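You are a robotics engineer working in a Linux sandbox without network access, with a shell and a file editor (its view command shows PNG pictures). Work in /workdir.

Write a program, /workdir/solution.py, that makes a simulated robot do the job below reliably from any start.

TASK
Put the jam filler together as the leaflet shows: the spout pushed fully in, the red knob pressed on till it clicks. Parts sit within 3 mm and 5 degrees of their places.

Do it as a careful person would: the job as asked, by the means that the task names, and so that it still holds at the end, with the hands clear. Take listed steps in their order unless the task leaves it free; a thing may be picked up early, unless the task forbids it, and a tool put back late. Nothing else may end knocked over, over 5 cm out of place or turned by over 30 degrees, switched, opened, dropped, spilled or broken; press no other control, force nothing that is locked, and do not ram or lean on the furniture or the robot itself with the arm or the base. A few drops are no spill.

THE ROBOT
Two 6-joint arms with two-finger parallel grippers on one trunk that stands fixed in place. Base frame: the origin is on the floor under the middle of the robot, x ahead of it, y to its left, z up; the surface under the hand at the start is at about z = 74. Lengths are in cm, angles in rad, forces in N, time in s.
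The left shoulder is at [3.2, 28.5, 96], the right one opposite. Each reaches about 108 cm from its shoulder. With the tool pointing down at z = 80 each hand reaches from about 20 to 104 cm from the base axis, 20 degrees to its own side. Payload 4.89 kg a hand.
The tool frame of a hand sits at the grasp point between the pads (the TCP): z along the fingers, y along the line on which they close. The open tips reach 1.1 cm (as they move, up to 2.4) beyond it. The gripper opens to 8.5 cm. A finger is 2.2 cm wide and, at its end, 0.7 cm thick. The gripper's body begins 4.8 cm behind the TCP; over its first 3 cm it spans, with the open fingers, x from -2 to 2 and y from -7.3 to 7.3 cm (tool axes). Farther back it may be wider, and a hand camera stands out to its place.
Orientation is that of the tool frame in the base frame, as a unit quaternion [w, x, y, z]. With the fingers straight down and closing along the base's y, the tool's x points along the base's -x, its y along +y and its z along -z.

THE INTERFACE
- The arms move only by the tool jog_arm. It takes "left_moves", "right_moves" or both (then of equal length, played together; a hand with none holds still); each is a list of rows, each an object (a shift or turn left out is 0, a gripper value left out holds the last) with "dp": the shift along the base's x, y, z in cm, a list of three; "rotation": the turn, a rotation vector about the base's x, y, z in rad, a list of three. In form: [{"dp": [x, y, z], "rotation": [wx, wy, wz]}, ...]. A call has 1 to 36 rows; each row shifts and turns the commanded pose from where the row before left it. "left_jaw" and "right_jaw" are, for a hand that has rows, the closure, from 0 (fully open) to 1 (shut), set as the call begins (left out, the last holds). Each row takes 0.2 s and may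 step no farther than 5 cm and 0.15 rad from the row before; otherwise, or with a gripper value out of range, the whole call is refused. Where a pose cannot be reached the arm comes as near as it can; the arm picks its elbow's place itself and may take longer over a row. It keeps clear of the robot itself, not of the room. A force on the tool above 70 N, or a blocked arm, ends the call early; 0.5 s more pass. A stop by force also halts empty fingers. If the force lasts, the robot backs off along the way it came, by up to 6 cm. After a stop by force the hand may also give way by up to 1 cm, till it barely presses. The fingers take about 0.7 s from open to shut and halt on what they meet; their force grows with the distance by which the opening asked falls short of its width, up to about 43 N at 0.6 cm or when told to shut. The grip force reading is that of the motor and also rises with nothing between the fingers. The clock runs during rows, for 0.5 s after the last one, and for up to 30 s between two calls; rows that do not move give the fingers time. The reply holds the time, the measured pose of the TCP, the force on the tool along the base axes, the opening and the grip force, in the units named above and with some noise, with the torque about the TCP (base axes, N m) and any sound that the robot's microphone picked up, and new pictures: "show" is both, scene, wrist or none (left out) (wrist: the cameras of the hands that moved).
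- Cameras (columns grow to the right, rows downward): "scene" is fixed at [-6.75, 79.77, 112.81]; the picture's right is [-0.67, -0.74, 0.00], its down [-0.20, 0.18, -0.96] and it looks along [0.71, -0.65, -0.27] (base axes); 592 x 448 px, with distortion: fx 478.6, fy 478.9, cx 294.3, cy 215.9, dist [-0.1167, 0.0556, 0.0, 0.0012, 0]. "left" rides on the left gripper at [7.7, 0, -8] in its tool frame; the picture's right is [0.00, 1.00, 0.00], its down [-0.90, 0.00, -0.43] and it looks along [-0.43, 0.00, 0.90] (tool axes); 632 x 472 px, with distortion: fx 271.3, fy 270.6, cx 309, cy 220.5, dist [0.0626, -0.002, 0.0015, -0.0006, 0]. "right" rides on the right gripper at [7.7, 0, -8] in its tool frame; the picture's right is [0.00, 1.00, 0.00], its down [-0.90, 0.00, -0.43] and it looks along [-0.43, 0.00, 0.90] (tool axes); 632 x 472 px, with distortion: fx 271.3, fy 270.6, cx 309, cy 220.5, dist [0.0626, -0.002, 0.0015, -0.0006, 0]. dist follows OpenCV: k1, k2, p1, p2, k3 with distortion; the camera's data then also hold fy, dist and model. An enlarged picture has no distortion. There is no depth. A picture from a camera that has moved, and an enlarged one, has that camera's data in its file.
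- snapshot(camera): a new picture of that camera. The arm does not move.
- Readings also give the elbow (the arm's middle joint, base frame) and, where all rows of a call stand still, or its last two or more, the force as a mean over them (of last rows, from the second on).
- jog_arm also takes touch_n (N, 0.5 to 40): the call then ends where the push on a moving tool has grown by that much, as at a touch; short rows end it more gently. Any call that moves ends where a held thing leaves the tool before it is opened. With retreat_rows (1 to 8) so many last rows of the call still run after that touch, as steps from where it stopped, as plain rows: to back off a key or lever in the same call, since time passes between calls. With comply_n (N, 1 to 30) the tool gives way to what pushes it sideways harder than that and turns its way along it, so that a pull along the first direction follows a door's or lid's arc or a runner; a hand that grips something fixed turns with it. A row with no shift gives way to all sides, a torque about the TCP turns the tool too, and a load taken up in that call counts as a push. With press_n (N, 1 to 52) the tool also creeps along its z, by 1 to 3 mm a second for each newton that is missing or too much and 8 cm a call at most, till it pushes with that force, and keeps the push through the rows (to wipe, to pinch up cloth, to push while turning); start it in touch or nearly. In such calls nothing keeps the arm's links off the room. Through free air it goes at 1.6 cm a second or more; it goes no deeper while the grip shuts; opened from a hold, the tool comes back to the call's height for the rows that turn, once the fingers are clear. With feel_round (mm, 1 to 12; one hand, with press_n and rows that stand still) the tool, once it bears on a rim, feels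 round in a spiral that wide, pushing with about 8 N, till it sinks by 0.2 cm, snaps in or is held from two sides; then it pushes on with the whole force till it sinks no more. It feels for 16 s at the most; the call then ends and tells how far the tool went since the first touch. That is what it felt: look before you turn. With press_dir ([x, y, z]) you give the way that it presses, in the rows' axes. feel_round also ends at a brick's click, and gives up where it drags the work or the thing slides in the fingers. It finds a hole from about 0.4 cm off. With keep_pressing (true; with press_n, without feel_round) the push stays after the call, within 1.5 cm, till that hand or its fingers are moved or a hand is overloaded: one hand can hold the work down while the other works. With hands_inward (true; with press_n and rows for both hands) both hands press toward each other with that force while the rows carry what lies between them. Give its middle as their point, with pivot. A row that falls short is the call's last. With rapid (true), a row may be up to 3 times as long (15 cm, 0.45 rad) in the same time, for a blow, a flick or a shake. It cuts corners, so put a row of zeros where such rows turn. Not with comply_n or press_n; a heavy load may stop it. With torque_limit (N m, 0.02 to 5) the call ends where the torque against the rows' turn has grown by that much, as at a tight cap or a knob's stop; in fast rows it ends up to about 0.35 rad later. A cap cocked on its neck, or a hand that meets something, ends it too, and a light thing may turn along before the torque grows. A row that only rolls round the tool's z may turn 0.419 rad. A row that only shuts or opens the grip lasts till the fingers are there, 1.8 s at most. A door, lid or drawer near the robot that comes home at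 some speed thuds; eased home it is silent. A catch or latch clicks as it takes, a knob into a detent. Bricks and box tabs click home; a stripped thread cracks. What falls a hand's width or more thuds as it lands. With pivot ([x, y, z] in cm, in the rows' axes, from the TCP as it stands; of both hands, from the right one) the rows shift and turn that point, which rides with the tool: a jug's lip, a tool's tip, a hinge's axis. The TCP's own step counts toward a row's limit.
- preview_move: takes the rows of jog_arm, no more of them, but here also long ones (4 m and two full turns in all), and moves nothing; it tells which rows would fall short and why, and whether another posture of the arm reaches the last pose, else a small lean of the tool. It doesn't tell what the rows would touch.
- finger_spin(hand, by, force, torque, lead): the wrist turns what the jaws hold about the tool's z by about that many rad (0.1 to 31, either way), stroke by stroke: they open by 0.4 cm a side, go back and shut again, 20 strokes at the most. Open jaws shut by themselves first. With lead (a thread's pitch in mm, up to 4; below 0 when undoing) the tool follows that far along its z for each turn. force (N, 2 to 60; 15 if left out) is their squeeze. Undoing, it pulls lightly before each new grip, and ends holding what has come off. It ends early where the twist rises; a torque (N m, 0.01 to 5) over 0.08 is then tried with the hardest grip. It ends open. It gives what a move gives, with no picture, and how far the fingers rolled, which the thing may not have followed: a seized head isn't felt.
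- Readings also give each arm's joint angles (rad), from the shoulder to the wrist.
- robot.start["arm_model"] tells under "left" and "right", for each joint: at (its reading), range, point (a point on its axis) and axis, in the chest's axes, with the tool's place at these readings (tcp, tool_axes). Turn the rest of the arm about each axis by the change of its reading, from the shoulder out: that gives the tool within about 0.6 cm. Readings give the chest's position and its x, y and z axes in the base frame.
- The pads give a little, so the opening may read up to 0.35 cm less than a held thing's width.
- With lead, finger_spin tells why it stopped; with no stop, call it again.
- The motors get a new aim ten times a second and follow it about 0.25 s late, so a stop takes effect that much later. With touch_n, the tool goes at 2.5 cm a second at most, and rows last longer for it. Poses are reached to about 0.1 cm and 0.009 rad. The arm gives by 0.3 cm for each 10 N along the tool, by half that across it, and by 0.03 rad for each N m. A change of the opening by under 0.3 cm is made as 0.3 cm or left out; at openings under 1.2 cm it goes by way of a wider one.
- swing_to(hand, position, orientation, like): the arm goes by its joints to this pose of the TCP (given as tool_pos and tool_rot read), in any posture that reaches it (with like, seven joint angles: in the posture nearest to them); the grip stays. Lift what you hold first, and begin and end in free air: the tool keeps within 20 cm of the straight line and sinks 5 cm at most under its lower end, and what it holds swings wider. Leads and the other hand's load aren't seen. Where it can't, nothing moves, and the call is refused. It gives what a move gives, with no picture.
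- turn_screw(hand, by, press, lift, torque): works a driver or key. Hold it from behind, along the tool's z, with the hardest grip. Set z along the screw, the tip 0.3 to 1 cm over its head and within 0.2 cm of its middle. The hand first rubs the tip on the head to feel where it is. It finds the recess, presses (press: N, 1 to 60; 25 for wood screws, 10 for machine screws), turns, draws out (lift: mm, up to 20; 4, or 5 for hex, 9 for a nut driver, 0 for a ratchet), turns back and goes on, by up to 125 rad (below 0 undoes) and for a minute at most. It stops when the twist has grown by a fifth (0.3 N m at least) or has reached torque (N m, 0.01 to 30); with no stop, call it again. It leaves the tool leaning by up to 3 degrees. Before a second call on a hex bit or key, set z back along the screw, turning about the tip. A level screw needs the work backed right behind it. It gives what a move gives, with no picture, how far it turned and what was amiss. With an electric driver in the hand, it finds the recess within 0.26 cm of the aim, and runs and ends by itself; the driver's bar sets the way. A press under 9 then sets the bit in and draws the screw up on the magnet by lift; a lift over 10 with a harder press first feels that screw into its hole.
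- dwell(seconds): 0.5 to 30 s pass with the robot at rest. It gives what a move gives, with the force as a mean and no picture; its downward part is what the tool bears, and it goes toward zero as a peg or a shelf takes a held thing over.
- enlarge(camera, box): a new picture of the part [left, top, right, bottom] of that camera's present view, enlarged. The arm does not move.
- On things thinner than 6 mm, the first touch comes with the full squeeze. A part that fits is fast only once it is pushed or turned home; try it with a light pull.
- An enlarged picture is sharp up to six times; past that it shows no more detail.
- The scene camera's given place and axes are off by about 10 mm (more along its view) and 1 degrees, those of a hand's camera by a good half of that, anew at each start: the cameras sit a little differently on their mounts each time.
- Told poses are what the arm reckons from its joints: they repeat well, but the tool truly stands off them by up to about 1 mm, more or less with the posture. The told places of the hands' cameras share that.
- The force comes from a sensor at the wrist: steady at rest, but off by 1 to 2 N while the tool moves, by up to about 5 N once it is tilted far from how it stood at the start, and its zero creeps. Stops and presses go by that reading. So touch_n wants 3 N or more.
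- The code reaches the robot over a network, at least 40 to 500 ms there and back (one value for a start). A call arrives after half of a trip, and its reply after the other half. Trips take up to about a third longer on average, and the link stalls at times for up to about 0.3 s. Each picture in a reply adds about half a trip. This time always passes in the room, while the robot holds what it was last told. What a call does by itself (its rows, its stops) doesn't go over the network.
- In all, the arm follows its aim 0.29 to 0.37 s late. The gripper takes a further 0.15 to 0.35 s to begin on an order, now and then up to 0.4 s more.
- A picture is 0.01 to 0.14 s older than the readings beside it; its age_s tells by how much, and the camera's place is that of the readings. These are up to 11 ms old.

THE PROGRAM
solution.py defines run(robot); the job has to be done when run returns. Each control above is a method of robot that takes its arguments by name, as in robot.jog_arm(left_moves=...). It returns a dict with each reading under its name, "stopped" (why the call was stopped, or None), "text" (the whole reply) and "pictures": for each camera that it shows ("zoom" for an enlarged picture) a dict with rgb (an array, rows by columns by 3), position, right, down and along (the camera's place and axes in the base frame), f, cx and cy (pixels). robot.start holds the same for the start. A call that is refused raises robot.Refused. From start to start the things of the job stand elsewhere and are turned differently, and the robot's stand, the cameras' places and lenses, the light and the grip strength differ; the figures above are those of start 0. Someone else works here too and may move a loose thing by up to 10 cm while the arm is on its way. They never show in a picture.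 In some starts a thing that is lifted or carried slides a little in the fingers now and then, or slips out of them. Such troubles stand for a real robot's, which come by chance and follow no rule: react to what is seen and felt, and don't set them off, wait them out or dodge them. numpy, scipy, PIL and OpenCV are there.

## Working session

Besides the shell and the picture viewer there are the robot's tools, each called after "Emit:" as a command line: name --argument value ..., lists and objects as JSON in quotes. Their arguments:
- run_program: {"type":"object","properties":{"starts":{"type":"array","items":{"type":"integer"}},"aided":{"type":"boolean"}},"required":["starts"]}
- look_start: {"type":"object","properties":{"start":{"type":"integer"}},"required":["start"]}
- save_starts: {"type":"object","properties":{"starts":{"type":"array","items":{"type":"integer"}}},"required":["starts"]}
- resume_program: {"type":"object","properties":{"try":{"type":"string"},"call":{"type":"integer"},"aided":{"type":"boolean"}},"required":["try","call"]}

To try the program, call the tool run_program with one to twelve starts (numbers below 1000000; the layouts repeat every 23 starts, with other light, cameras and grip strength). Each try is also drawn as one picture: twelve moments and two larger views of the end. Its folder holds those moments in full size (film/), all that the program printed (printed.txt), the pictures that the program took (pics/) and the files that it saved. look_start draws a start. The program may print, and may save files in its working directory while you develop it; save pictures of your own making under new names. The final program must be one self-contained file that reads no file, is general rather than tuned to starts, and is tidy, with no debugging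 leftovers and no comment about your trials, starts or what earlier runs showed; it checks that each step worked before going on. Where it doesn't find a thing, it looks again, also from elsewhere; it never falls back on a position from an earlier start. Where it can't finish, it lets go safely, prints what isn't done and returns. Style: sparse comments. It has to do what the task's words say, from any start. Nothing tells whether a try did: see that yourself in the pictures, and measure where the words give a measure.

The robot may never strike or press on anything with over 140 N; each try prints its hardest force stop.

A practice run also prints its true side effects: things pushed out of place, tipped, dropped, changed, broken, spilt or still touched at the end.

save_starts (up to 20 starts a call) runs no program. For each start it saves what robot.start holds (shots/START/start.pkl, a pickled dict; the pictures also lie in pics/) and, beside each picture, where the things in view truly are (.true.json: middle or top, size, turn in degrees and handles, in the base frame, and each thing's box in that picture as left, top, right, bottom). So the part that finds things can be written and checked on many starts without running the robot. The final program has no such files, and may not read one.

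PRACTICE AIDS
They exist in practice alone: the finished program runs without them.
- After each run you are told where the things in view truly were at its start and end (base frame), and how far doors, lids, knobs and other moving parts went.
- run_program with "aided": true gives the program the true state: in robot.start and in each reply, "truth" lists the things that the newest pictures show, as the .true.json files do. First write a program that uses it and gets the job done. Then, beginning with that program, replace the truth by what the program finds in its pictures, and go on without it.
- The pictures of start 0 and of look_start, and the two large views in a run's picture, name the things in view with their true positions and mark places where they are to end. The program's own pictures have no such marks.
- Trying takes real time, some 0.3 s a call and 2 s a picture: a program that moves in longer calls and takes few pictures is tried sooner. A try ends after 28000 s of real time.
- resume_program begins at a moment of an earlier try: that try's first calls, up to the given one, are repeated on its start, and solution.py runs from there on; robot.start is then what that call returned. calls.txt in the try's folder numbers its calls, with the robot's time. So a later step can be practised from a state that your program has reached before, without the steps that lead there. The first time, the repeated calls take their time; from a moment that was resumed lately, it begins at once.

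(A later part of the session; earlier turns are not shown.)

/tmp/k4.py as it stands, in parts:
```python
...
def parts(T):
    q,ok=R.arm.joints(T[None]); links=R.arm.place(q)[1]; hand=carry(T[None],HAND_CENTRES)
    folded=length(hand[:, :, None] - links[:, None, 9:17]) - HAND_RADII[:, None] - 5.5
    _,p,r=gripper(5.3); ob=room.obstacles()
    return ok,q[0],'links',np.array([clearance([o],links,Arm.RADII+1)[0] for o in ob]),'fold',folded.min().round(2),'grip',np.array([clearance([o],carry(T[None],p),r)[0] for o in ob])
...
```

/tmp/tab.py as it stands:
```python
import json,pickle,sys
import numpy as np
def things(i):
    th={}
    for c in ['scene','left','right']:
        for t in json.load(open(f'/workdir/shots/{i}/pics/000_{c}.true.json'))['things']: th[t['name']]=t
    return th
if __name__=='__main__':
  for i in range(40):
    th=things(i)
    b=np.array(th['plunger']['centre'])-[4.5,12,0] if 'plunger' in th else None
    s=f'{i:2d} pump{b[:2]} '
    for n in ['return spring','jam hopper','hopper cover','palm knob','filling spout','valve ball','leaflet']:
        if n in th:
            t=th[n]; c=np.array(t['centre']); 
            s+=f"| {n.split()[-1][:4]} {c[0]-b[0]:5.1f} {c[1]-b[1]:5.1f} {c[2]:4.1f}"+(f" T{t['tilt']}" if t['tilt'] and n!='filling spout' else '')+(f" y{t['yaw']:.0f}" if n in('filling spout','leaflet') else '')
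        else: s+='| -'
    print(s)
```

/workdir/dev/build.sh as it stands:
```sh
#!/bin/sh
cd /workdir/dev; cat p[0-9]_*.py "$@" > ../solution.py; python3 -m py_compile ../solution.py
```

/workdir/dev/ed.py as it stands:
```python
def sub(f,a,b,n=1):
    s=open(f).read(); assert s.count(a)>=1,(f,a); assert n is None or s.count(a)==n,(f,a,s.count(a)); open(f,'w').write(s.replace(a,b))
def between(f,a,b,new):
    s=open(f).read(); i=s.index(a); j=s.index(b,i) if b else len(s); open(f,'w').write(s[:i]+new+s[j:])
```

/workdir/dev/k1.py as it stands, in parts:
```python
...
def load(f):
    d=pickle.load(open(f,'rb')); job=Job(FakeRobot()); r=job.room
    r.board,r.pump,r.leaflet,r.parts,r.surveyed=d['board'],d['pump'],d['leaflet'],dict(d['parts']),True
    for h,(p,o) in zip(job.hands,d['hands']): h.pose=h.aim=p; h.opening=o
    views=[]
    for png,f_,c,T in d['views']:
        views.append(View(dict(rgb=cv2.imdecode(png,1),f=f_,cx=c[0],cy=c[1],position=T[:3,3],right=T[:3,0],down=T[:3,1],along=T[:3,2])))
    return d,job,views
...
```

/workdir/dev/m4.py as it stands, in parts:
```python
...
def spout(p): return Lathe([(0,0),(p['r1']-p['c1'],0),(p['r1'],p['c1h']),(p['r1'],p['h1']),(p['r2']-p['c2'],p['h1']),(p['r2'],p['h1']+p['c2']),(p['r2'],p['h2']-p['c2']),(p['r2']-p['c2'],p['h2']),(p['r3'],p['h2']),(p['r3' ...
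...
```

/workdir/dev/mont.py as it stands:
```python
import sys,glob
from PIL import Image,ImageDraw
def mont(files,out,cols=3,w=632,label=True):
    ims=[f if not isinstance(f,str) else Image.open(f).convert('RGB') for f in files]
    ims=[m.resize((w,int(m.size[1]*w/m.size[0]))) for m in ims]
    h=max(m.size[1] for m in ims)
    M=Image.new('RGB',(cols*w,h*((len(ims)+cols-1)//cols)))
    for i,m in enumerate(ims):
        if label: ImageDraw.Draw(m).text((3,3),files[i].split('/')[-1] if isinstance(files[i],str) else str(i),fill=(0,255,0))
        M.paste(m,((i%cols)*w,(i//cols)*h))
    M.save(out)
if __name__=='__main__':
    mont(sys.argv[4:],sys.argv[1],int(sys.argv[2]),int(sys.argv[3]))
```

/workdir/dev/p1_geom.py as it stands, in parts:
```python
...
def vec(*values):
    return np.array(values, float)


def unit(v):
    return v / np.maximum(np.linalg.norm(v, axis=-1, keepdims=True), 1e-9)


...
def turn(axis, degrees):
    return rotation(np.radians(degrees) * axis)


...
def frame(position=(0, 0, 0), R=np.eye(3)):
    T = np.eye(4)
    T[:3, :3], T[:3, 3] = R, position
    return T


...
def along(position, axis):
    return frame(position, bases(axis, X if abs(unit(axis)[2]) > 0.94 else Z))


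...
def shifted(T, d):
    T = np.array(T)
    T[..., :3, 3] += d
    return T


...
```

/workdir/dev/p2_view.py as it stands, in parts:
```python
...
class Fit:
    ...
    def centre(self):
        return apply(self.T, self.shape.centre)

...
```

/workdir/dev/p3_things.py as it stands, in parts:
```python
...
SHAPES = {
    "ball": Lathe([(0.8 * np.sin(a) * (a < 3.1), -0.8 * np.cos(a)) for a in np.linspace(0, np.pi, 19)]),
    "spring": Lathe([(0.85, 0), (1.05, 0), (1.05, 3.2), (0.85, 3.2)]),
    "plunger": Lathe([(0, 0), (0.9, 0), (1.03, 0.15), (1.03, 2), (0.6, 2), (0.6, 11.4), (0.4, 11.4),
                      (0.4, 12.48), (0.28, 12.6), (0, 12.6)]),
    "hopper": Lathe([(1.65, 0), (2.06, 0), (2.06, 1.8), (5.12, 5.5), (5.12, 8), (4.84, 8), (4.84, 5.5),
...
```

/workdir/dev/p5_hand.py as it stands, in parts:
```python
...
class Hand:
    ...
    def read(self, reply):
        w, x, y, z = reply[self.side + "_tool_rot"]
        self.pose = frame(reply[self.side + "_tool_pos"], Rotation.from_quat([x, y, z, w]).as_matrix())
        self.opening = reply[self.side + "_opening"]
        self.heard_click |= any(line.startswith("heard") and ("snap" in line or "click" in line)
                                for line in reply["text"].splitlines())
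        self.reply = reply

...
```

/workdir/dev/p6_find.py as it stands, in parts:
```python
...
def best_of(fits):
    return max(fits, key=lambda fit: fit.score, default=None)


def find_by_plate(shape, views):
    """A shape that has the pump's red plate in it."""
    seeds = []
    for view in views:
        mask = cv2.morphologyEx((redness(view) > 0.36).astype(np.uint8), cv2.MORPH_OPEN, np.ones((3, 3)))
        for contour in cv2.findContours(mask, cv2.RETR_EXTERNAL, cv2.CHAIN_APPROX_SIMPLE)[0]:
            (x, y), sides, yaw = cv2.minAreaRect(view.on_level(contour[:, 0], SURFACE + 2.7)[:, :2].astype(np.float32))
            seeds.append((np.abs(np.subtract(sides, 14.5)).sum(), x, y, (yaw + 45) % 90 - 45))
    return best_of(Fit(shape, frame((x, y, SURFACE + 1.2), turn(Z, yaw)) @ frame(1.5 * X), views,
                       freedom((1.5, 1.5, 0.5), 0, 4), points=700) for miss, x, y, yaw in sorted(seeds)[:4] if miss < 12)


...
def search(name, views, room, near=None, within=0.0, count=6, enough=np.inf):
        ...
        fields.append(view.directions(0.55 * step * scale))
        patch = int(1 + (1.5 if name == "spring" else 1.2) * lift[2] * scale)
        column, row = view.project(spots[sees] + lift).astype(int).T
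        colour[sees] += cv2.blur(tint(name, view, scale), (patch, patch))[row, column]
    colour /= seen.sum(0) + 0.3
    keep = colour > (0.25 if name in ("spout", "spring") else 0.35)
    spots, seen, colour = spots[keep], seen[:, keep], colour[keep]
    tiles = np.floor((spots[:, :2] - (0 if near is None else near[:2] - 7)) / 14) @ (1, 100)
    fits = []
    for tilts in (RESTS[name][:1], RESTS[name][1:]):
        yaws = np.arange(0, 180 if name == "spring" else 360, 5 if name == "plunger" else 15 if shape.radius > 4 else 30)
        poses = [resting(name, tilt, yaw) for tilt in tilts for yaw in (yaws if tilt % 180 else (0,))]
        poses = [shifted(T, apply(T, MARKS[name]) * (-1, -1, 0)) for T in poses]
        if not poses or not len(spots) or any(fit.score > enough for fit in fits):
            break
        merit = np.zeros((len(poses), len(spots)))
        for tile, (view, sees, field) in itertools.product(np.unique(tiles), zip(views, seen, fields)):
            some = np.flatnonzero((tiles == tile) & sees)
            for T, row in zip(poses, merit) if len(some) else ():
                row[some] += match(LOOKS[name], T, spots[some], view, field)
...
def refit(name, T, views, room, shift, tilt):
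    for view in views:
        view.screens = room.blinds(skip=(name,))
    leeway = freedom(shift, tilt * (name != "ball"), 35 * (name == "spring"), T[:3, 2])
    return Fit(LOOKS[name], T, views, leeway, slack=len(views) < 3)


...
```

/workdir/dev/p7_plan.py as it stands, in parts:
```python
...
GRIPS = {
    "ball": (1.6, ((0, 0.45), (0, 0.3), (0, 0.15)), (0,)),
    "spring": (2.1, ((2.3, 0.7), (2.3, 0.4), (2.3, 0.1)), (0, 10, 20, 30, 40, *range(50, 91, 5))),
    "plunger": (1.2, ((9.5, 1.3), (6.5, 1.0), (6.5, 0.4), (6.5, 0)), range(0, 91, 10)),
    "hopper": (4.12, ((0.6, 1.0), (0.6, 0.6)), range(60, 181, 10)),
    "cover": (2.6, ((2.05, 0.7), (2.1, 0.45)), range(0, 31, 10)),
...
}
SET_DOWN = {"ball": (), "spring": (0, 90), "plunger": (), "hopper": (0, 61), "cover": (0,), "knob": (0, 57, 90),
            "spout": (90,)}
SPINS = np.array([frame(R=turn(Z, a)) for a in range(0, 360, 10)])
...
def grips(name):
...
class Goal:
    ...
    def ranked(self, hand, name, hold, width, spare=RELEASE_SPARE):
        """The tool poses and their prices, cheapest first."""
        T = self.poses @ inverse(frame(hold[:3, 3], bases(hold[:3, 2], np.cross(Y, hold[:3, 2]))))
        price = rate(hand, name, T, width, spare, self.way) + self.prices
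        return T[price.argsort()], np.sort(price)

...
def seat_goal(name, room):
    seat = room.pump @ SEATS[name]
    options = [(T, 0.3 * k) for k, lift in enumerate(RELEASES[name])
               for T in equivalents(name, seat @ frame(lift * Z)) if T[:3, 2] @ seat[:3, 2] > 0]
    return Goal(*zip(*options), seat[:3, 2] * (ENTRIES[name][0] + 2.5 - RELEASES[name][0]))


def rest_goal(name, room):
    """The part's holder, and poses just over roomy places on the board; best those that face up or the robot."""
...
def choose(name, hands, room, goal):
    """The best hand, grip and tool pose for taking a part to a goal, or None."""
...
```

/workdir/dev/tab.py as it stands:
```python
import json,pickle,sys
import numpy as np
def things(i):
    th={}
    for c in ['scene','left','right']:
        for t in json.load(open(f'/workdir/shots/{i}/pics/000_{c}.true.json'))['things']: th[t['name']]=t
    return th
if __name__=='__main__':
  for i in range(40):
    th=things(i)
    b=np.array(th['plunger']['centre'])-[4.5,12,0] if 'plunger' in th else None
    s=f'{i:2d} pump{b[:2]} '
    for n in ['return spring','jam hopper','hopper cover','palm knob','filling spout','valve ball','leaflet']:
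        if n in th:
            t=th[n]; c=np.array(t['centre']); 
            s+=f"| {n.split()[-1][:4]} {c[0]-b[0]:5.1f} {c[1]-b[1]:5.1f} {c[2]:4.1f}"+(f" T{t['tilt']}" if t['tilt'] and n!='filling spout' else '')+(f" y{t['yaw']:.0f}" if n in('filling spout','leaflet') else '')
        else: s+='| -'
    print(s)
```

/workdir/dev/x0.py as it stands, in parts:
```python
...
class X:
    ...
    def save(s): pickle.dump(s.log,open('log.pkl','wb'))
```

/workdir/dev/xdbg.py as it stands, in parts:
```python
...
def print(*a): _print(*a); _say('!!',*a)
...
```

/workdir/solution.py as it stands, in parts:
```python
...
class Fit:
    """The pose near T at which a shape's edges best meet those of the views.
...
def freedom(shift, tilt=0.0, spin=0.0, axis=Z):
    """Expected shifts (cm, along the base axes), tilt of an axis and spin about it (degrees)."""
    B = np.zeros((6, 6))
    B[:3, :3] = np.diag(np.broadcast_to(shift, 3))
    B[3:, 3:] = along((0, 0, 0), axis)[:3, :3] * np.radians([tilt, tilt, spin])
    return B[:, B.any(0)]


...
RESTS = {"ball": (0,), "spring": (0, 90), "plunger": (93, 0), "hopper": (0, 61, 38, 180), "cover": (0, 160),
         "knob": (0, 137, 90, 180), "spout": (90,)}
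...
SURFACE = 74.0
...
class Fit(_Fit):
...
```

```bash
cd /workdir; cat dev/k1.py; ls runs/035_start203 | head -60; cat runs/035_start203/dbg.txt | tail -40 | cut -c1-220
```

```text
exec(open('/workdir/dev/off.py').read())
class FakeRobot:
    def __init__(s,i=0): s.start=pickle.load(open(f'/workdir/shots/{i}/start.pkl','rb')); s.Refused=KeyError
def load(f):
    d=pickle.load(open(f,'rb')); job=Job(FakeRobot()); r=job.room
    r.board,r.pump,r.leaflet,r.parts,r.surveyed=d['board'],d['pump'],d['leaflet'],dict(d['parts']),True
    for h,(p,o) in zip(job.hands,d['hands']): h.pose=h.aim=p; h.opening=o
    views=[]
    for png,f_,c,T in d['views']:
        views.append(View(dict(rgb=cv2.imdecode(png,1),f=f_,cx=c[0],cy=c[1],position=T[:3,3],right=T[:3,0],down=T[:3,1],along=T[:3,2])))
    return d,job,views
if __name__=='__main__':
    d,job,views=load(sys.argv[1]); r=job.room; r.parts['knob']=d['fit']
    hand,g,T=choose('knob',job.hands,r,seat_goal('knob',r))
    print(hand.side,T.round(2)); q=hand.arm.joints(T[None])[0]; print(q.round(2))
    L=hand.arm.place(q)[1][0]
    for p,rad in zip(L,Arm.RADII): print(p.round(1),rad,{n:round(float(SHAPES[n].distance(apply(inverse(P),p))-rad),1) for n,P in r.parts.items() if n in('plunger','cover','hopper')})
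bore_ball_65.pkl
bore_spring_90.pkl
calls.txt
d059_align_ball.pkl
d069_inspect_spring.pkl
d083_align_spring.pkl
d117_inspect_plunger.pkl
dbg.txt
film
film.png
o038_stock.jpg
o041_scene.jpg
o045_inspect_ball.jpg
o053_pick_ball.jpg
o056_align_ball.jpg
o059_align_ball.jpg
o065_seated_ball.jpg
o069_inspect_spring.jpg
o076_pick_spring.jpg
o079_align_spring.jpg
o083_align_spring.jpg
o090_seated_spring.jpg
o096_inspect_plunger.jpg
o104_pick_plunger.jpg
o108_trouble.jpg
o112_seated_plunger.jpg
o117_inspect_plunger.jpg
o128_stock.jpg
o133_inspect_plunger.jpg
o133_trouble.jpg
o136_seated_plunger.jpg
o140_inspect_plunger.jpg
o140_trouble.jpg
o143_seated_plunger.jpg
o147_inspect_plunger.jpg
o147_trouble.jpg
o150_seated_plunger.jpg
o154_inspect_plunger.jpg
o154_trouble.jpg
o157_seated_plunger.jpg
o161_inspect_plunger.jpg
o161_trouble.jpg
o164_seated_plunger.jpg
o168_inspect_plunger.jpg
o168_trouble.jpg
pics
printed.txt
solution.py
[112 330s] seated plunger False [0.06, 0.12] [-0.11, 0.07, -0.02] 3.8 err[-10.25, -16.87, 12.68] tilt 4/100
[117 342s] inspect plunger False [0.28, 0.05] [3.3, 8.1, -0.4] [-1.0, -0.01, -0.02] err[-6.81, -8.79, -0.77] tilt 91/100 alt 0.08
[119 361s]    miss left [0.03, 0.17, -0.07] [-0.001, 0.003, 0.001] 35 {'pace': 4.2}
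[128 378s] stock {'plunger': ([10.0, 16.9, 0.2], 100), 'spout': ([-13.6, 1.1, 2.0], 91), 'cover': ([-13.0, -22.8, 1.4], 0), 'knob': ([-7.4, 19.9, 1.5], 4), 'hopper': ([4.9, -23.4, 4.0], 0)}
[128 378s]   likely {'plunger': 0.48, 'spout': 0.27, 'cover': 0.81, 'knob': 0.65, 'hopper': 0.72}
[130 416s]    miss left [0.11, 0.13, -0.07] [-0.001, 0.001, -0.0] 28 {'pace': 4.2}
[133 420s] inspect plunger True [0.79, 0.58] [10.1, 16.9, 0.2] [0.88, 0.44, -0.17] err[-0.01, -0.06, -0.21] tilt 100/100 alt 0.12
[133 420s]   last fit [0.79, 0.58]
[133 420s] !! the plunger can't be taken where it lies
[136 432s]   watch [(0.64, 383, [0.01, -0.02, 0.01]), (0.59, 393, [0.3, 0.17, 0.16])] 
[136 432s] seated plunger False [0.05, 0.07] [0.14, 0.4, -0.52] 4.6 err[-10.0, -16.54, 12.18] tilt 5/100
[140 445s] inspect plunger True [0.78, 0.48] [10.1, 16.9, 0.2] [0.88, 0.44, -0.17] err[-0.0, -0.05, -0.24] tilt 100/100 alt 0.13
[140 445s]   last fit [0.78, 0.48]
[140 445s] !! the plunger can't be taken where it lies
[143 455s]   watch [(0.68, 380, [0.03, -0.01, 0.02]), (0.61, 393, [0.3, 0.17, 0.16])] 
[143 455s] seated plunger False [0.06, 0.06] [-0.11, 0.75, -0.18] 1.9 err[-10.25, -16.18, 12.52] tilt 2/100
[146 467s]    miss left [-0.1, 0.11, -0.05] [0.001, -0.002, 0.0] 11 {'pace': 4.2}
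[147 467s] inspect plunger True [0.76, 0.46] [10.1, 16.9, 0.2] [0.88, 0.44, -0.17] err[-0.01, -0.05, -0.23] tilt 100/100 alt 0.12
[147 467s]   last fit [0.76, 0.46]
[147 467s] !! the plunger can't be taken where it lies
[150 477s]   watch [(0.64, 383, [0.03, -0.0, 0.01]), (0.61, 393, [0.3, 0.17, 0.16])] 
[150 477s] seated plunger False [0.05, 0.08] [0.31, 0.31, -0.09] 0.3 err[-9.83, -16.62, 12.61] tilt 0/100
[154 488s] inspect plunger True [0.75, 0.49] [10.1, 16.9, 0.2] [0.88, 0.44, -0.17] err[-0.0, -0.06, -0.2] tilt 100/100 alt 0.14
[154 488s]   last fit [0.75, 0.49]
[154 488s] !! the plunger can't be taken where it lies
[157 499s]   watch [(0.67, 384, [0.02, -0.01, 0.01]), (0.6, 393, [0.3, 0.17, 0.16])] 
[157 499s] seated plunger False [0.06, 0.1] [0.35, 0.28, -0.09] 1.1 err[-9.79, -16.66, 12.61] tilt 1/100
[161 512s] inspect plunger True [0.76, 0.49] [10.1, 16.9, 0.2] [0.88, 0.44, -0.17] err[-0.01, -0.08, -0.19] tilt 100/100 alt 0.13
[161 512s]   last fit [0.76, 0.48]
[161 512s] !! the plunger can't be taken where it lies
[162 524s]    miss left [0.13, 0.03, -0.03] [-0.003, 0.002, -0.0] 13 {'pace': 4.2}
[164 524s]   watch [(0.7, 384, [0.01, -0.01, 0.01]), (0.62, 393, [0.3, 0.17, 0.16])] 
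[164 524s] seated plunger False [0.05, 0.08] [-0.0, 0.3, -0.21] 3.1 err[-10.14, -16.63, 12.49] tilt 3/100
[167 540s]    miss left [0.15, -0.09, 0.14] [0.002, 0.0, 0.002] 17 {'pace': 4.2}
[168 540s] inspect plunger True [0.77, 0.48] [10.1, 16.9, 0.2] [0.88, 0.44, -0.17] err[-0.02, -0.07, -0.18] tilt 100/100 alt 0.13
[168 540s]   last fit [0.77, 0.48]
[168 540s] !! the plunger can't be taken where it lies
[168 540s]   last fit [0.77, 0.48]
[168 540s] !! Stopped: the plunger could not be fitted. Not fitted: plunger, hopper, cover, knob, spout.
[169 553s] end
```

```bash
cd /workdir; cat > /tmp/q1.py <<'E'
exec(open('/workdir/dev/k1.py').read().split("if __name__")[0])
import time
d,job,views=load('/workdir/runs/035_start203/d117_inspect_plunger.pkl'); r=job.room
print('board',r.board[:3,3])
ax=unit(vec(.88,.44,-.17)); mid=r.board[:3,3]+vec(10.1,16.9,0.2)
T=along(mid-ax*SHAPES['plunger'].centre[2],ax); r.parts['plunger']=T
print(T.round(2))
for leans,sd in ((range(0,91,10),()),(range(0,91,10),(93,)),(range(0,151,10),(93,))):
    GRIPS['plunger']=GRIPS['plunger'][:2]+(leans,); SET_DOWN['plunger']=sd; grips.cache_clear()
    t=time.time(); p=choose('plunger',job.hands,r,seat_goal('plunger',r)); print('seat',p and (p[0].side,p[1].price,p[2][:3,2].round(2)),time.time()-t)
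    t=time.time(); goal=rest_goal('plunger',r); p=choose('plunger',job.hands,r,goal); print('rest',p and (p[0].side,p[1].price,p[2][:3,2].round(2),p[1].hold.round(2)),time.time()-t)
    if p:
        TT,pr=goal.ranked(p[0],'plunger',p[1].hold,p[1].width); P=TT[0]@p[1].hold; print('  lands',(P[:3,3]-r.board[:3,3]).round(1),P[:3,2].round(2),pr[0])
        r2=dict(r.parts); r.parts['plunger']=shifted(P,-.25*Z); q=choose('plunger',job.hands,r,seat_goal('plunger',r)); print('  then',q and (q[0].side,q[1].price)); r.parts=r2
E
dev/build.sh; cat dev/off.py; python3 -W ignore /tmp/q1.py
```

```text
import sys,json,glob,pickle,os
for f in sorted(glob.glob('/workdir/dev/p[0-9]_*.py')): exec(compile(open(f).read(),f,'exec'))
from PIL import Image
sys.path.insert(0,'/workdir/dev')
from mont import mont
def loadpic(path):
    d=json.load(open(path[:-4]+'.json')); d['rgb']=np.array(Image.open(path).convert('RGB')); return d
def draw(v,items,step=.12,col=(0,255,0)):
    im=v.rgb.copy()
    for shape,T in items:
        p,uv,n=v.outline(shape,T,step)
        for a in uv: cv2.circle(im,(int(a[0]*16),int(a[1]*16)),12,col,-1,cv2.LINE_AA,4)
    return Image.fromarray(im)
from scipy.spatial import cKDTree
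def joint(build,P,sig,views,hands,mounts,msig=(.6,.012),vsig=(.02,.0005),sched=(12,8,6,4,3,2,1.5,1.2,1,1),step=.15,verbose=True):
    """build(P)->(shape,T); sig: dict of prior sigmas; mounts dict hand->T (updated if msig)"""
    P=dict(P); keys=[k for k in P if sig.get(k,0)>0]; H=sorted(set(hands)); mounts=dict(mounts)
    dv=[np.eye(4) for v in views]
    nk=len(keys); n=nk+6*len(H)+6*len(views)
    S=np.r_[[sig[k] for k in keys],np.tile(np.repeat(msig,3),len(H)),np.tile(np.repeat(vsig,3),len(views))]+1e-9
    tot=np.zeros(n)
    for sigma in sched:
        cache={}
        Js,St,Of=[],[],[]
        for i,(v,h) in enumerate(zip(views,hands)):
            v.remount(mounts[h]@dv[i])
            tag=getattr(v,'tag',None)
            if tag not in cache:
                b=(lambda p:build(p,tag)) if tag else build
                cache[tag]=b(P),[b({**P,k:P[k]+1e-3}) if not tag or k.startswith(tag+'_') else None for k in keys]
            (shape,T),pert=cache[tag]
            step=12/v.scale(apply(T,shape.centre))*.6
            p,uv,nr=v.outline(shape,T,step)
            J=np.zeros((len(p),n))
            for j,pp in enumerate(pert):
                if pp is None: continue
                s2,T2=pp
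                q=apply(T2,s2.edges(apply(inverse(T2),v.eye),step)[0])
                d,ix=cKDTree(q).query(p)
                J[:,j]=np.where(d<.02,((v.project(q[ix])-uv)*nr).sum(1)/1e-3,0)
            G=-v.slopes(p,nr,v.eye); G=np.hstack([G[:,:3]@v.R,G[:,3:]@v.R])
            J[:,nk+6*H.index(h):][:,:6]=G
            Gc=-v.slopes(p,nr,p.mean(0)+0*v.eye)
            J[:,nk+6*len(H)+6*i:][:,:6]=G
            st,of=v.crossings(uv,nr,int(4*sigma+6)); Js.append(J);St.append(st);Of.append(of)
        J,st,of=np.vstack(Js)*S,np.vstack(St),np.vstack(Of); d=np.zeros(n)
        for it in range(10):
            miss=of-(J@d)[:,None]; pull=st*np.exp(-.5*(miss/sigma)**2); pk=np.arange(len(J)),pull.argmax(1); w=pull[pk]/max(1,sigma)**2*.3
            d+=np.linalg.solve(J.T@(J*w[:,None])+np.eye(n),J.T@(w*miss[pk])-tot-d)
        tot+=d; d=d*S
        for j,k in enumerate(keys): P[k]+=d[j]
        for j,h in enumerate(H): e=d[nk+6*j:][:6]; mounts[h]=mounts[h]@frame(e[:3],rotation(e[3:]))
        for i in range(len(views)): e=d[nk+6*len(H)+6*i:][:6]; dv[i]=dv[i]@frame(e[:3],rotation(e[3:]))
    for i,(v,h) in enumerate(zip(views,hands)): v.remount(mounts[h]@dv[i])
    if verbose:
        print('score',pull[pk].mean().round(3),{k:round(float(P[k]),3) for k in keys})
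        if msig[0]>0:
            for h in H: print(h,np.round(difference(mounts[h],np.eye(4)),4))
            print('view err',np.round([difference(x,np.eye(4))[:3] for x in dv],3).tolist())
    return P,mounts
np.set_printoptions(suppress=True,linewidth=160)
def undist(p):
    K=np.array([[p['f'],0,p['cx']],[0,p.get('fy',p['f']),p['cy']],[0,0,1]]); K2=K.copy(); K2[1,1]=K[0,0]
    return dict(p,rgb=cv2.undistort(np.ascontiguousarray(p['rgb']),K,np.array(p['dist']),None,K2))
def start_views(i):
    st=pickle.load(open(f'/workdir/shots/{i}/start.pkl','rb')); vs=[]
    for s in ('left','right'):
        w,x,y,z=st[s+'_tool_rot']; T=frame(st[s+'_tool_pos'],Rotation.from_quat([x,y,z,w]).as_matrix())
        vs.append(View(undist(st['pictures'][s]),blinds=[(gripper(8.5)[0],T)]))
    return st,vs
from tab import things
NAMES={'ball':'valve ball','spring':'return spring','plunger':'plunger','hopper':'jam hopper','cover':'hopper cover','knob':'palm knob','spout':'filling spout'}
def load_survey(d):
    log,truth,O,pump,mounts=pickle.load(open(d+'/log.pkl','rb'))
    V=lambda p:View(p,mounts[p['hand']],[(gripper(8.5)[0],p['tool'])])
    room=Room(); room.board=room.pump=pump; room.surveyed=True
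    return room,truth,[V(p) for p in log if p['tag']=='survey'],[V(p) for p in log if p['tag']=='start']
board [80.95942545 -6.03665278 75.10038705]
[[ 0.15  0.45  0.88 85.51]
 [ 0.08 -0.89  0.44  8.09]
 [ 0.99  0.   -0.17 76.37]
 [ 0.    0.    0.    1.  ]]
seat None 0.6823990345001221
rest None 0.552661657333374
seat None 0.7173159122467041
rest None 1.1947002410888672
seat None 4.335484266281128
rest ('right', 2.9142857142857146, array([ 0.18,  0.42, -0.89]), array([[ 0.5 ,  0.  , -0.87,  5.63],
       [ 0.  ,  1.  ,  0.  ,  0.  ],
       [ 0.87,  0.  ,  0.5 , -0.8 ],
       [ 0.  ,  0.  ,  0.  ,  1.  ]])) 8.959540128707886
  lands [  3.1 -10.    1.4] [-0.76 -0.64 -0.05] 4.283266312510807
  then ('right', 2.2)
```

```bash
cd /workdir/dev; python3 - <<'E'
from ed import *
sub('p7_plan.py','(6.5, 0.4), (6.5, 0)), range(0, 91, 10)),','(6.5, 0.4), (6.5, 0)), range(0, 151, 10)),')
sub('p7_plan.py','''SET_DOWN = {"ball": (), "spring": (0, 90), "plunger": (), "hopper": (0, 61), "cover": (0,), "knob": (0, 57, 90),
            "spout": (90,)}''','''SET_DOWN = {"ball": (), "spring": (0, 90), "plunger": (93,), "hopper": (0, 61), "cover": (0,), "knob": (0, 57, 90),
            "spout": (90,)}''')
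E
awk 'length>120{print FILENAME": "FNR": "$0}' p[0-9]_*.py
```

```text
p6_find.py: 36:                        freedom((1.5, 1.5, 0.5), 0, 4), points=700) for miss, x, y, yaw in sorted(seeds)[:4] if miss < 12)
p6_find.py: 164:         yaws = np.arange(0, 180 if name == "spring" else 360, 5 if name == "plunger" else 15 if shape.radius > 4 else 30)
p6_find.py: 223:     wall = np.array([seat[:3, 3] + turn(Z, a) @ far + h * Z for a in range(-40, 41, 10) for h in np.arange(1.6, 3.2, 0.1)])
p8_job.py: 259:             fits += [refit(name, best_of(fits).T @ frame(by * Z), views, room, 0.25, 1) for by in (-0.7, 0.7, -1.4, 1.4)]
```

```bash
cd /workdir/dev; python3 - <<'E'
from ed import *
sub('p6_find.py','''    return best_of(Fit(shape, frame((x, y, SURFACE + 1.2), turn(Z, yaw)) @ frame(1.5 * X), views,
                       freedom((1.5, 1.5, 0.5), 0, 4), points=700) for miss, x, y, yaw in sorted(seeds)[:4] if miss < 12)
''','''    poses = [frame((x, y, SURFACE + 1.2), turn(Z, yaw)) @ frame(1.5 * X)
             for miss, x, y, yaw in sorted(seeds)[:4] if miss < 12]
    return best_of(Fit(shape, T, views, freedom((1.5, 1.5, 0.5), 0, 4), points=700) for T in poses)
''')
sub('p6_find.py','''    fits = []
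    for tilts in (RESTS[name][:1], RESTS[name][1:]):
        yaws = np.arange(0, 180 if name == "spring" else 360, 5 if name == "plunger" else 15 if shape.radius > 4 else 30)
''','''    yaws = np.arange(0, 180 if name == "spring" else 360, 5 if name == "plunger" else 15 if shape.radius > 4 else 30)
    fits = []
    for tilts in (RESTS[name][:1], RESTS[name][1:]):
''')
sub('p6_find.py','''    wall = np.array([seat[:3, 3] + turn(Z, a) @ far + h * Z for a in range(-40, 41, 10) for h in np.arange(1.6, 3.2, 0.1)])
''','''    wall = np.array([seat[:3, 3] + turn(Z, a) @ far + h * Z
                     for a in range(-40, 41, 10) for h in np.arange(1.6, 3.2, 0.1)])
''')
sub('p8_job.py','''            fits += [refit(name, best_of(fits).T @ frame(by * Z), views, room, 0.25, 1) for by in (-0.7, 0.7, -1.4, 1.4)]
''','''            T = best_of(fits).T
            fits += [refit(name, T @ frame(by * Z), views, room, 0.25, 1) for by in (-0.7, 0.7, -1.4, 1.4)]
''')
s=open('p1_geom.py').read()
doc='''"""Assemble the jam filler in the leaflet's order: ball, spring, plunger, hopper, cover, knob, spout.

Things are found by fitting their shapes to the edges in the pictures. Each part is looked at closely, gripped,
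sighted in the fingers over its opening, slid home by touch and then checked by another look.
Lengths are in cm; poses are 4 x 4 matrices in the base frame.
"""
'''
if not s.startswith('"""'): open('p1_geom.py','w').write(doc+s)
E
awk 'length>120{print FILENAME": "FNR": "$0}' p[0-9]_*.py; ./build.sh; head -12 ../solution.py; ls /workdir/start0/pics /workdir/shots | head -40
```

```text
"""Assemble the jam filler in the leaflet's order: ball, spring, plunger, hopper, cover, knob, spout.

Things are found by fitting their shapes to the edges in the pictures. Each part is looked at closely, gripped,
sighted in the fingers over its opening, slid home by touch and then checked by another look.
Lengths are in cm; poses are 4 x 4 matrices in the base frame.
"""
import functools
import itertools

import cv2
import numpy as np
from scipy.optimize import least_squares
/workdir/shots:
0
1
10
11
12
13
14
15
16
169
17
18
19
2
20
21
22
23
24
25
26
27
28
29
3
30
31
32
33
34
35
36
37
38
39
4
5
6
7
```

View /workdir/start0/pics/000_scene.png

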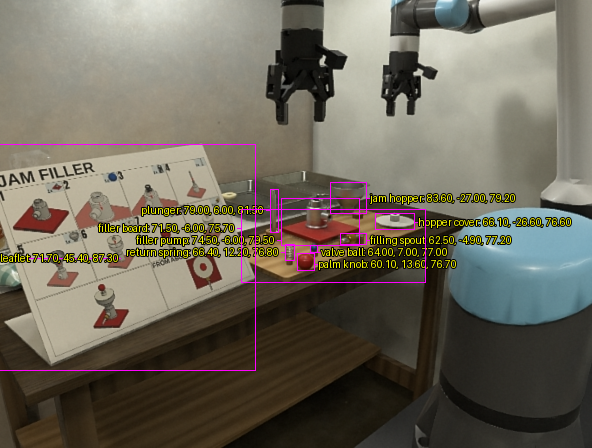

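```bash
cd /workdir; python3 - <<'E'
from PIL import Image
import glob,json
ims=[]
for i in (1,4,7,9,13,18,21,27,33):
    f=f'shots/{i}/pics/000_scene.png'
    im=Image.open(f).convert('RGB')
    t=json.load(open(f[:-4]+'.true.json'))
    t=t if isinstance(t,list) else t.get('things',t)
    b=[x for x in t if 'leaflet' in x['name']]
    if b:
        box=b[0]['box']; ims.append(im.crop(box).resize((520,440),Image.LANCZOS))
W=Image.new('RGB',(520*3,440*3))
for k,im in enumerate(ims[:9]): W.paste(im,(520*(k%3),440*(k//3)))
W.save('/tmp/a.png'); print(len(ims))
E
```

```text
9
```

View /tmp/a.png

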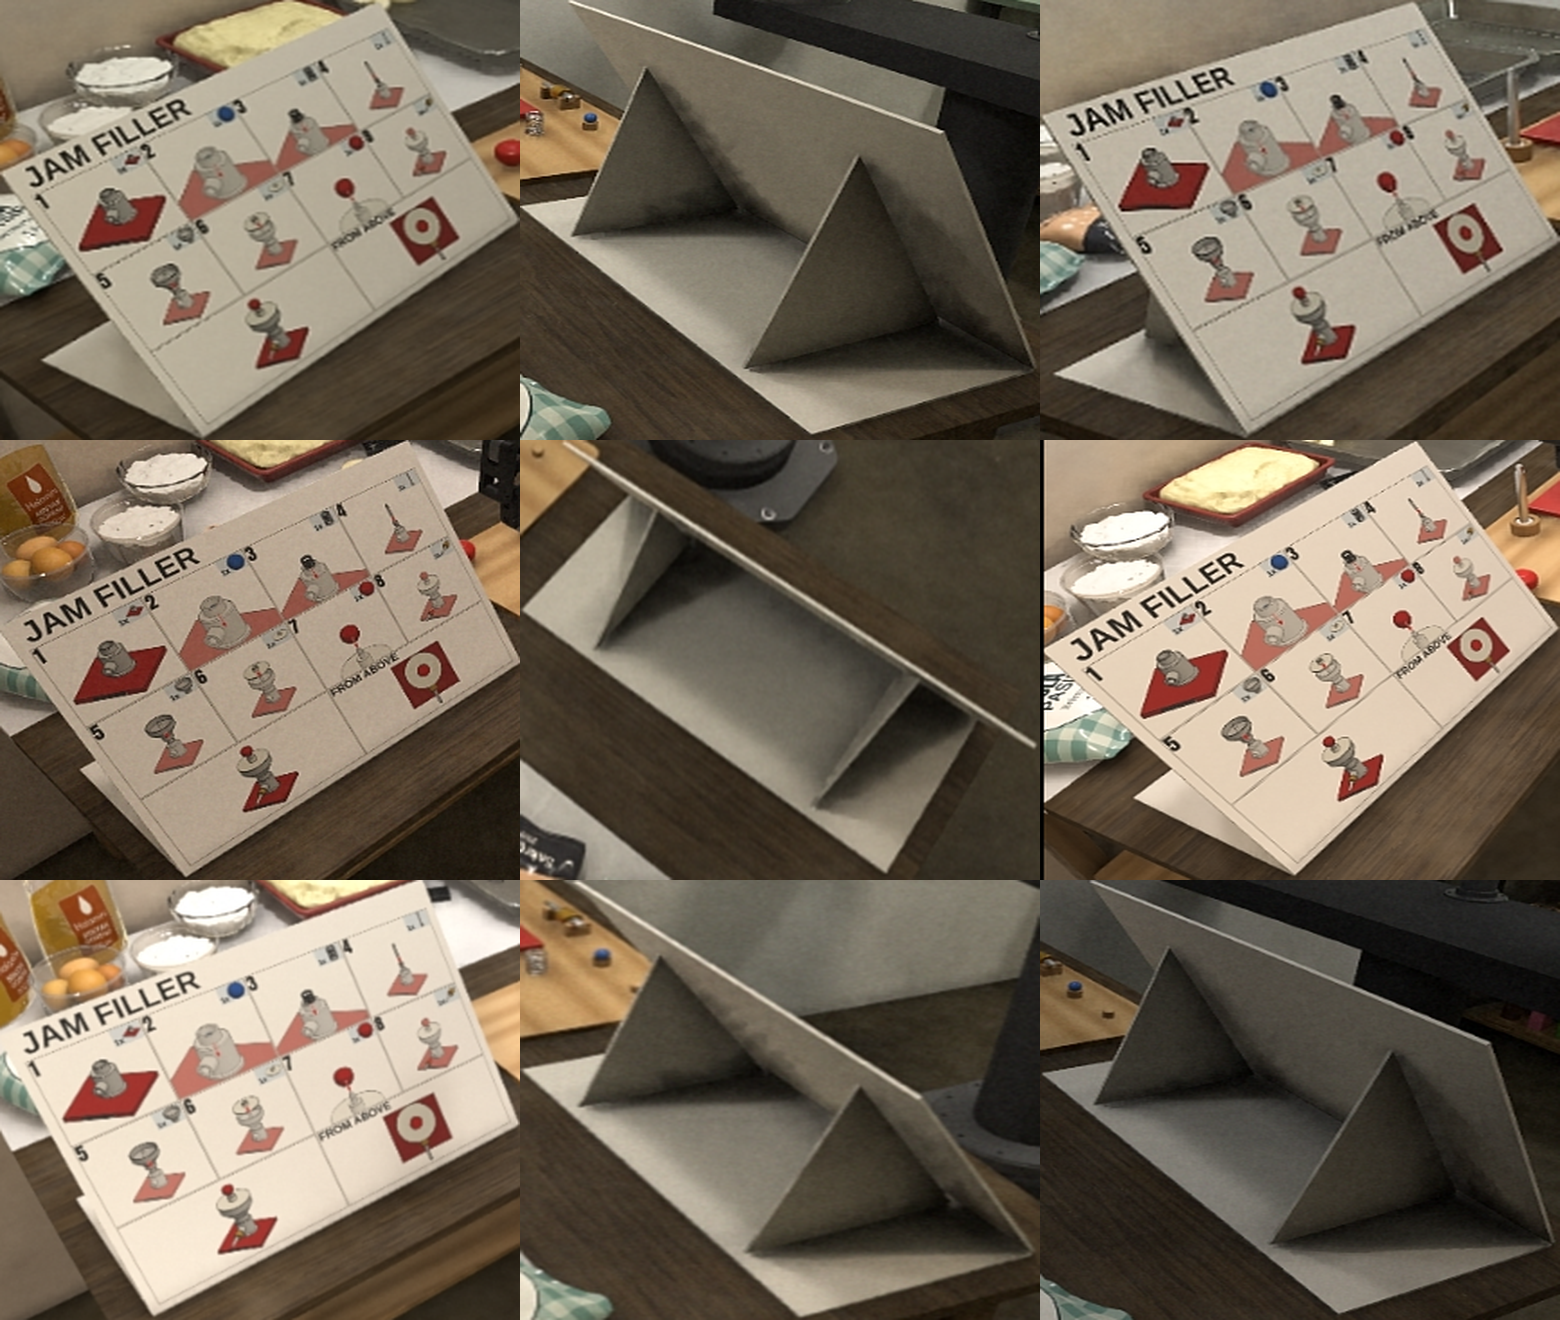

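Emit:
run_program --starts '[207,208,209,210,211,212]' --aided false

```text
start 207: the program ran to its end; ended at 654 s after 238 calls; force stops 0; side effects: none; picture: runs/036_start207/film.png
truly, at the start (base frame, cm): valve ball middle [64.0, 7.0, 77.0], turned -90.0 degrees; return spring middle [66.4, 12.2, 76.8], turned 50.0 degrees; plunger middle [79.0, 6.0, 81.5], turned -90.0 degrees; jam hopper middle [83.6, -27.0, 79.2], turned 119.0 degrees; hopper cover middle [66.1, -26.6, 76.6], turned 47.0 degrees; filling spout middle [62.5, -4.9, 77.2], turned 169.0 degrees; palm knob middle [60.1, 13.6, 76.7], turned 168.0 degrees; leaflet middle [71.7, 45.4, 87.3], turned -83.0 degrees; filler pump middle [74.5, -6.0, 79.5], turned -90.0 degrees; filler board middle [71.5, -6.0, 75.7], turned -90.0 degrees
truly, at the end (base frame, cm): valve ball middle [76.0, -6.0, 78.8], turned 19.0 degrees; return spring middle [76.0, -6.0, 80.4], turned 31.0 degrees; plunger middle [76.1, -6.1, 88.3], turned -99.0 degrees; jam hopper middle [76.0, -6.0, 86.2], turned -175.0 degrees; hopper cover middle [76.1, -6.0, 90.9], turned 67.0 degrees; filling spout middle [69.0, -6.0, 79.7], turned 72.0 degrees; palm knob middle [76.1, -6.1, 95.0], turned 148.0 degrees; leaflet middle [71.7, 45.4, 87.3], turned -83.0 degrees

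start 208: the program ran to its end; ended at 529 s after 229 calls; force stops 0; side effects: none; picture: runs/036_start208/film.png
truly, at the start (base frame, cm): valve ball middle [74.0, 7.0, 77.0], turned -90.0 degrees; return spring middle [79.7, 10.2, 76.8], turned -28.0 degrees; plunger middle [89.0, 6.0, 81.5], turned -90.0 degrees; jam hopper middle [90.7, -25.8, 79.2], turned -117.0 degrees; hopper cover middle [74.5, -30.8, 76.6], turned -148.0 degrees; filling spout middle [72.5, -4.9, 77.2], turned 169.0 degrees; palm knob middle [87.5, 14.5, 76.7], turned 18.0 degrees; leaflet middle [85.4, 44.7, 87.3], turned -82.0 degrees; filler board middle [81.5, -6.0, 75.7], turned -90.0 degrees; filler pump middle [84.5, -6.0, 79.5], turned -90.0 degrees
truly, at the end (base frame, cm): valve ball middle [86.0, -6.0, 78.8], turned -100.0 degrees; return spring middle [86.0, -6.0, 80.4], turned -34.0 degrees; plunger middle [86.0, -6.0, 88.3], turned -90.0 degrees; jam hopper middle [86.0, -6.1, 86.2], turned -106.0 degrees; hopper cover middle [86.0, -6.1, 90.9], turned 102.0 degrees; filling spout middle [78.9, -6.0, 79.7], turned 7.0 degrees; palm knob middle [86.0, -6.0, 95.0], turned -72.0 degrees

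start 209: the program ran to its end; ended at 659 s after 231 calls; force stops 0; side effects: none; picture: runs/036_start209/film.png
truly, at the start (base frame, cm): valve ball middle [74.0, 7.0, 77.0], turned -90.0 degrees; return spring middle [76.4, 11.1, 76.8], turned -73.0 degrees; plunger middle [89.0, 6.0, 81.5], turned -90.0 degrees; jam hopper middle [98.8, -27.5, 77.7], turned -115.0 degrees; hopper cover middle [72.6, -32.3, 76.3], turned -140.0 degrees; filling spout middle [72.5, -4.9, 77.2], turned 175.0 degrees; palm knob middle [85.8, 18.8, 76.7], turned -8.0 degrees; filler board middle [81.5, -6.0, 75.7], turned -90.0 degrees; filler pump middle [84.5, -6.0, 79.5], turned -90.0 degrees
truly, at the end (base frame, cm): valve ball middle [86.0, -6.0, 78.8], turned -100.0 degrees; return spring middle [86.0, -6.0, 80.4], turned -47.0 degrees; plunger middle [86.0, -6.0, 88.3], turned -90.0 degrees; jam hopper middle [86.0, -6.1, 86.2], turned -3.0 degrees; hopper cover middle [86.0, -6.0, 90.9], turned 121.0 degrees; filling spout middle [78.9, -6.0, 79.7], turned 30.0 degrees; palm knob middle [86.0, -6.0, 95.0], turned -67.0 degrees

start 210: the program ran to its end; ended at 714 s after 246 calls; force stops 0; side effects: none; picture: runs/036_start210/film.png
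truly, at the start (base frame, cm): valve ball middle [64.0, -3.0, 77.0], turned -90.0 degrees; return spring middle [87.1, 3.2, 75.0], turned 90.0 degrees; plunger middle [79.0, -4.0, 81.5], turned -90.0 degrees; jam hopper middle [83.0, -34.2, 79.2], turned 153.0 degrees; hopper cover middle [66.3, -39.1, 76.6], turned 38.0 degrees; filling spout middle [62.5, -14.9, 77.2], turned 173.0 degrees; palm knob middle [57.2, 2.9, 75.5], turned 144.0 degrees; leaflet middle [75.5, 35.0, 87.3], turned -83.0 degrees; filler pump middle [74.5, -16.0, 79.5], turned -90.0 degrees; filler board middle [71.5, -16.0, 75.7], turned -90.0 degrees
truly, at the end (base frame, cm): valve ball middle [76.0, -16.0, 78.8], turned -13.0 degrees; return spring middle [76.0, -15.9, 80.4], turned 107.0 degrees; plunger middle [76.1, -15.9, 88.3], turned -101.0 degrees; jam hopper middle [76.1, -16.0, 86.2], turned 166.0 degrees; hopper cover middle [76.1, -15.9, 90.9], turned 57.0 degrees; filling spout middle [68.9, -15.9, 79.7], turned 73.0 degrees; palm knob middle [76.1, -15.9, 95.0], turned 153.0 degrees; leaflet middle [75.5, 35.0, 87.3], turned -83.0 degrees

start 211: the program ran to its end; ended at 601 s after 251 calls; force stops 0; side effects: none; picture: runs/036_start211/film.png
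truly, at the start (base frame, cm): valve ball middle [74.0, 7.0, 77.0], turned -90.0 degrees; return spring middle [80.6, 6.2, 76.8], turned -161.0 degrees; plunger middle [89.0, 6.0, 81.5], turned -90.0 degrees; jam hopper middle [91.3, -22.6, 79.2], turned 26.0 degrees; hopper cover middle [74.7, -24.5, 76.6], turned -90.0 degrees; filling spout middle [72.5, -4.9, 77.2], turned 169.0 degrees; palm knob middle [92.6, 14.0, 76.7], turned 18.0 degrees; filler pump middle [84.5, -6.0, 79.5], turned -90.0 degrees; filler board middle [81.5, -6.0, 75.7], turned -90.0 degrees; leaflet middle [80.5, 46.1, 87.3], turned -89.0 degrees
truly, at the end (base frame, cm): valve ball middle [86.0, -6.0, 78.8], turned -124.0 degrees; return spring middle [86.0, -5.9, 80.4], turned 173.0 degrees; plunger middle [86.1, -6.0, 88.3], turned -90.0 degrees; jam hopper middle [86.0, -6.0, 86.2], turned 38.0 degrees; hopper cover middle [86.1, -6.0, 90.9], turned 160.0 degrees; filling spout middle [78.9, -6.0, 79.7], turned -31.0 degrees; palm knob middle [86.1, -6.0, 95.0], turned -37.0 degrees
the knob slipped out of the fingers

start 212: the program ran to its end; ended at 583 s after 228 calls; force stops 0; side effects: none; picture: runs/036_start212/film.png
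truly, at the start (base frame, cm): valve ball middle [69.0, 2.0, 77.0], turned -90.0 degrees; return spring middle [67.5, 6.4, 76.8], turned -151.0 degrees; plunger middle [84.0, 1.0, 81.5], turned -90.0 degrees; jam hopper middle [85.3, -32.8, 79.2], turned 77.0 degrees; hopper cover middle [67.1, -29.4, 76.6], turned 46.0 degrees; filling spout middle [67.5, -9.9, 77.2], turned 169.0 degrees; palm knob middle [73.3, 5.5, 76.7], turned -72.0 degrees; leaflet middle [78.0, 41.6, 87.3], turned -92.0 degrees; filler pump middle [79.5, -11.0, 79.5], turned -90.0 degrees; filler board middle [76.5, -11.0, 75.7], turned -90.0 degrees
truly, at the end (base frame, cm): valve ball middle [81.2, -11.1, 78.8], turned -132.0 degrees; return spring middle [81.2, -11.1, 80.4], turned 174.0 degrees; plunger middle [81.2, -11.1, 88.3], turned -20.0 degrees; jam hopper middle [81.2, -11.1, 86.2], turned 108.0 degrees; hopper cover middle [81.2, -11.1, 90.9], turned 56.0 degrees; filling spout middle [74.1, -11.2, 79.7], turned -57.0 degrees; palm knob middle [81.2, -11.1, 95.0], turned -82.0 degrees
```

```bash
cd /workdir; ls runs/036_start212; ls runs/036_start212/film; head -5 runs/036_start212/calls.txt | cut -c1-300; tail -45 runs/036_start212/calls.txt | cut -c1-260
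```

```text
calls.txt
film
film.png
pics
printed.txt
solution.py
00_0s.png
01_18s.png
02_45s.png
03_63s.png
04_134s.png
05_162s.png
06_220s.png
07_264s.png
08_328s.png
09_389s.png
10_495s.png
11_583s.png
1 0.2 s enlarge
2 0.7 s enlarge
3 5.7 s jog_arm
4 6.8 s jog_arm
5 9.1 s jog_arm
184 466.6 s enlarge
185 469.7 s jog_arm
186 474.2 s jog_arm
187 476.4 s jog_arm
188 478.7 s jog_arm
189 481.1 s jog_arm
190 481.4 s enlarge
191 482.0 s enlarge
192 485.5 s jog_arm
193 487.6 s jog_arm
194 489.5 s jog_arm
195 494.8 s jog_arm
196 496.5 s jog_arm
197 498.4 s jog_arm
198 498.8 s enlarge
199 499.3 s enlarge
200 502.8 s jog_arm
201 503.0 s enlarge
202 505.3 s jog_arm
203 505.6 s enlarge
204 510.9 s jog_arm
205 514.4 s jog_arm
206 514.7 s enlarge
207 516.4 s jog_arm
208 519.3 s jog_arm
209 521.5 s jog_arm
210 523.6 s jog_arm
211 528.4 s jog_arm
212 528.7 s enlarge
213 529.2 s enlarge
214 533.4 s jog_arm
215 537.8 s jog_arm
216 538.1 s enlarge
217 538.6 s enlarge
218 542.0 s jog_arm
219 545.0 s jog_arm
220 564.3 s jog_arm
221 566.5 s jog_arm
222 568.8 s jog_arm
223 572.9 s jog_arm
224 575.7 s jog_arm
225 576.8 s jog_arm
226 577.1 s enlarge
227 577.6 s enlarge
228 582.4 s jog_arm
```

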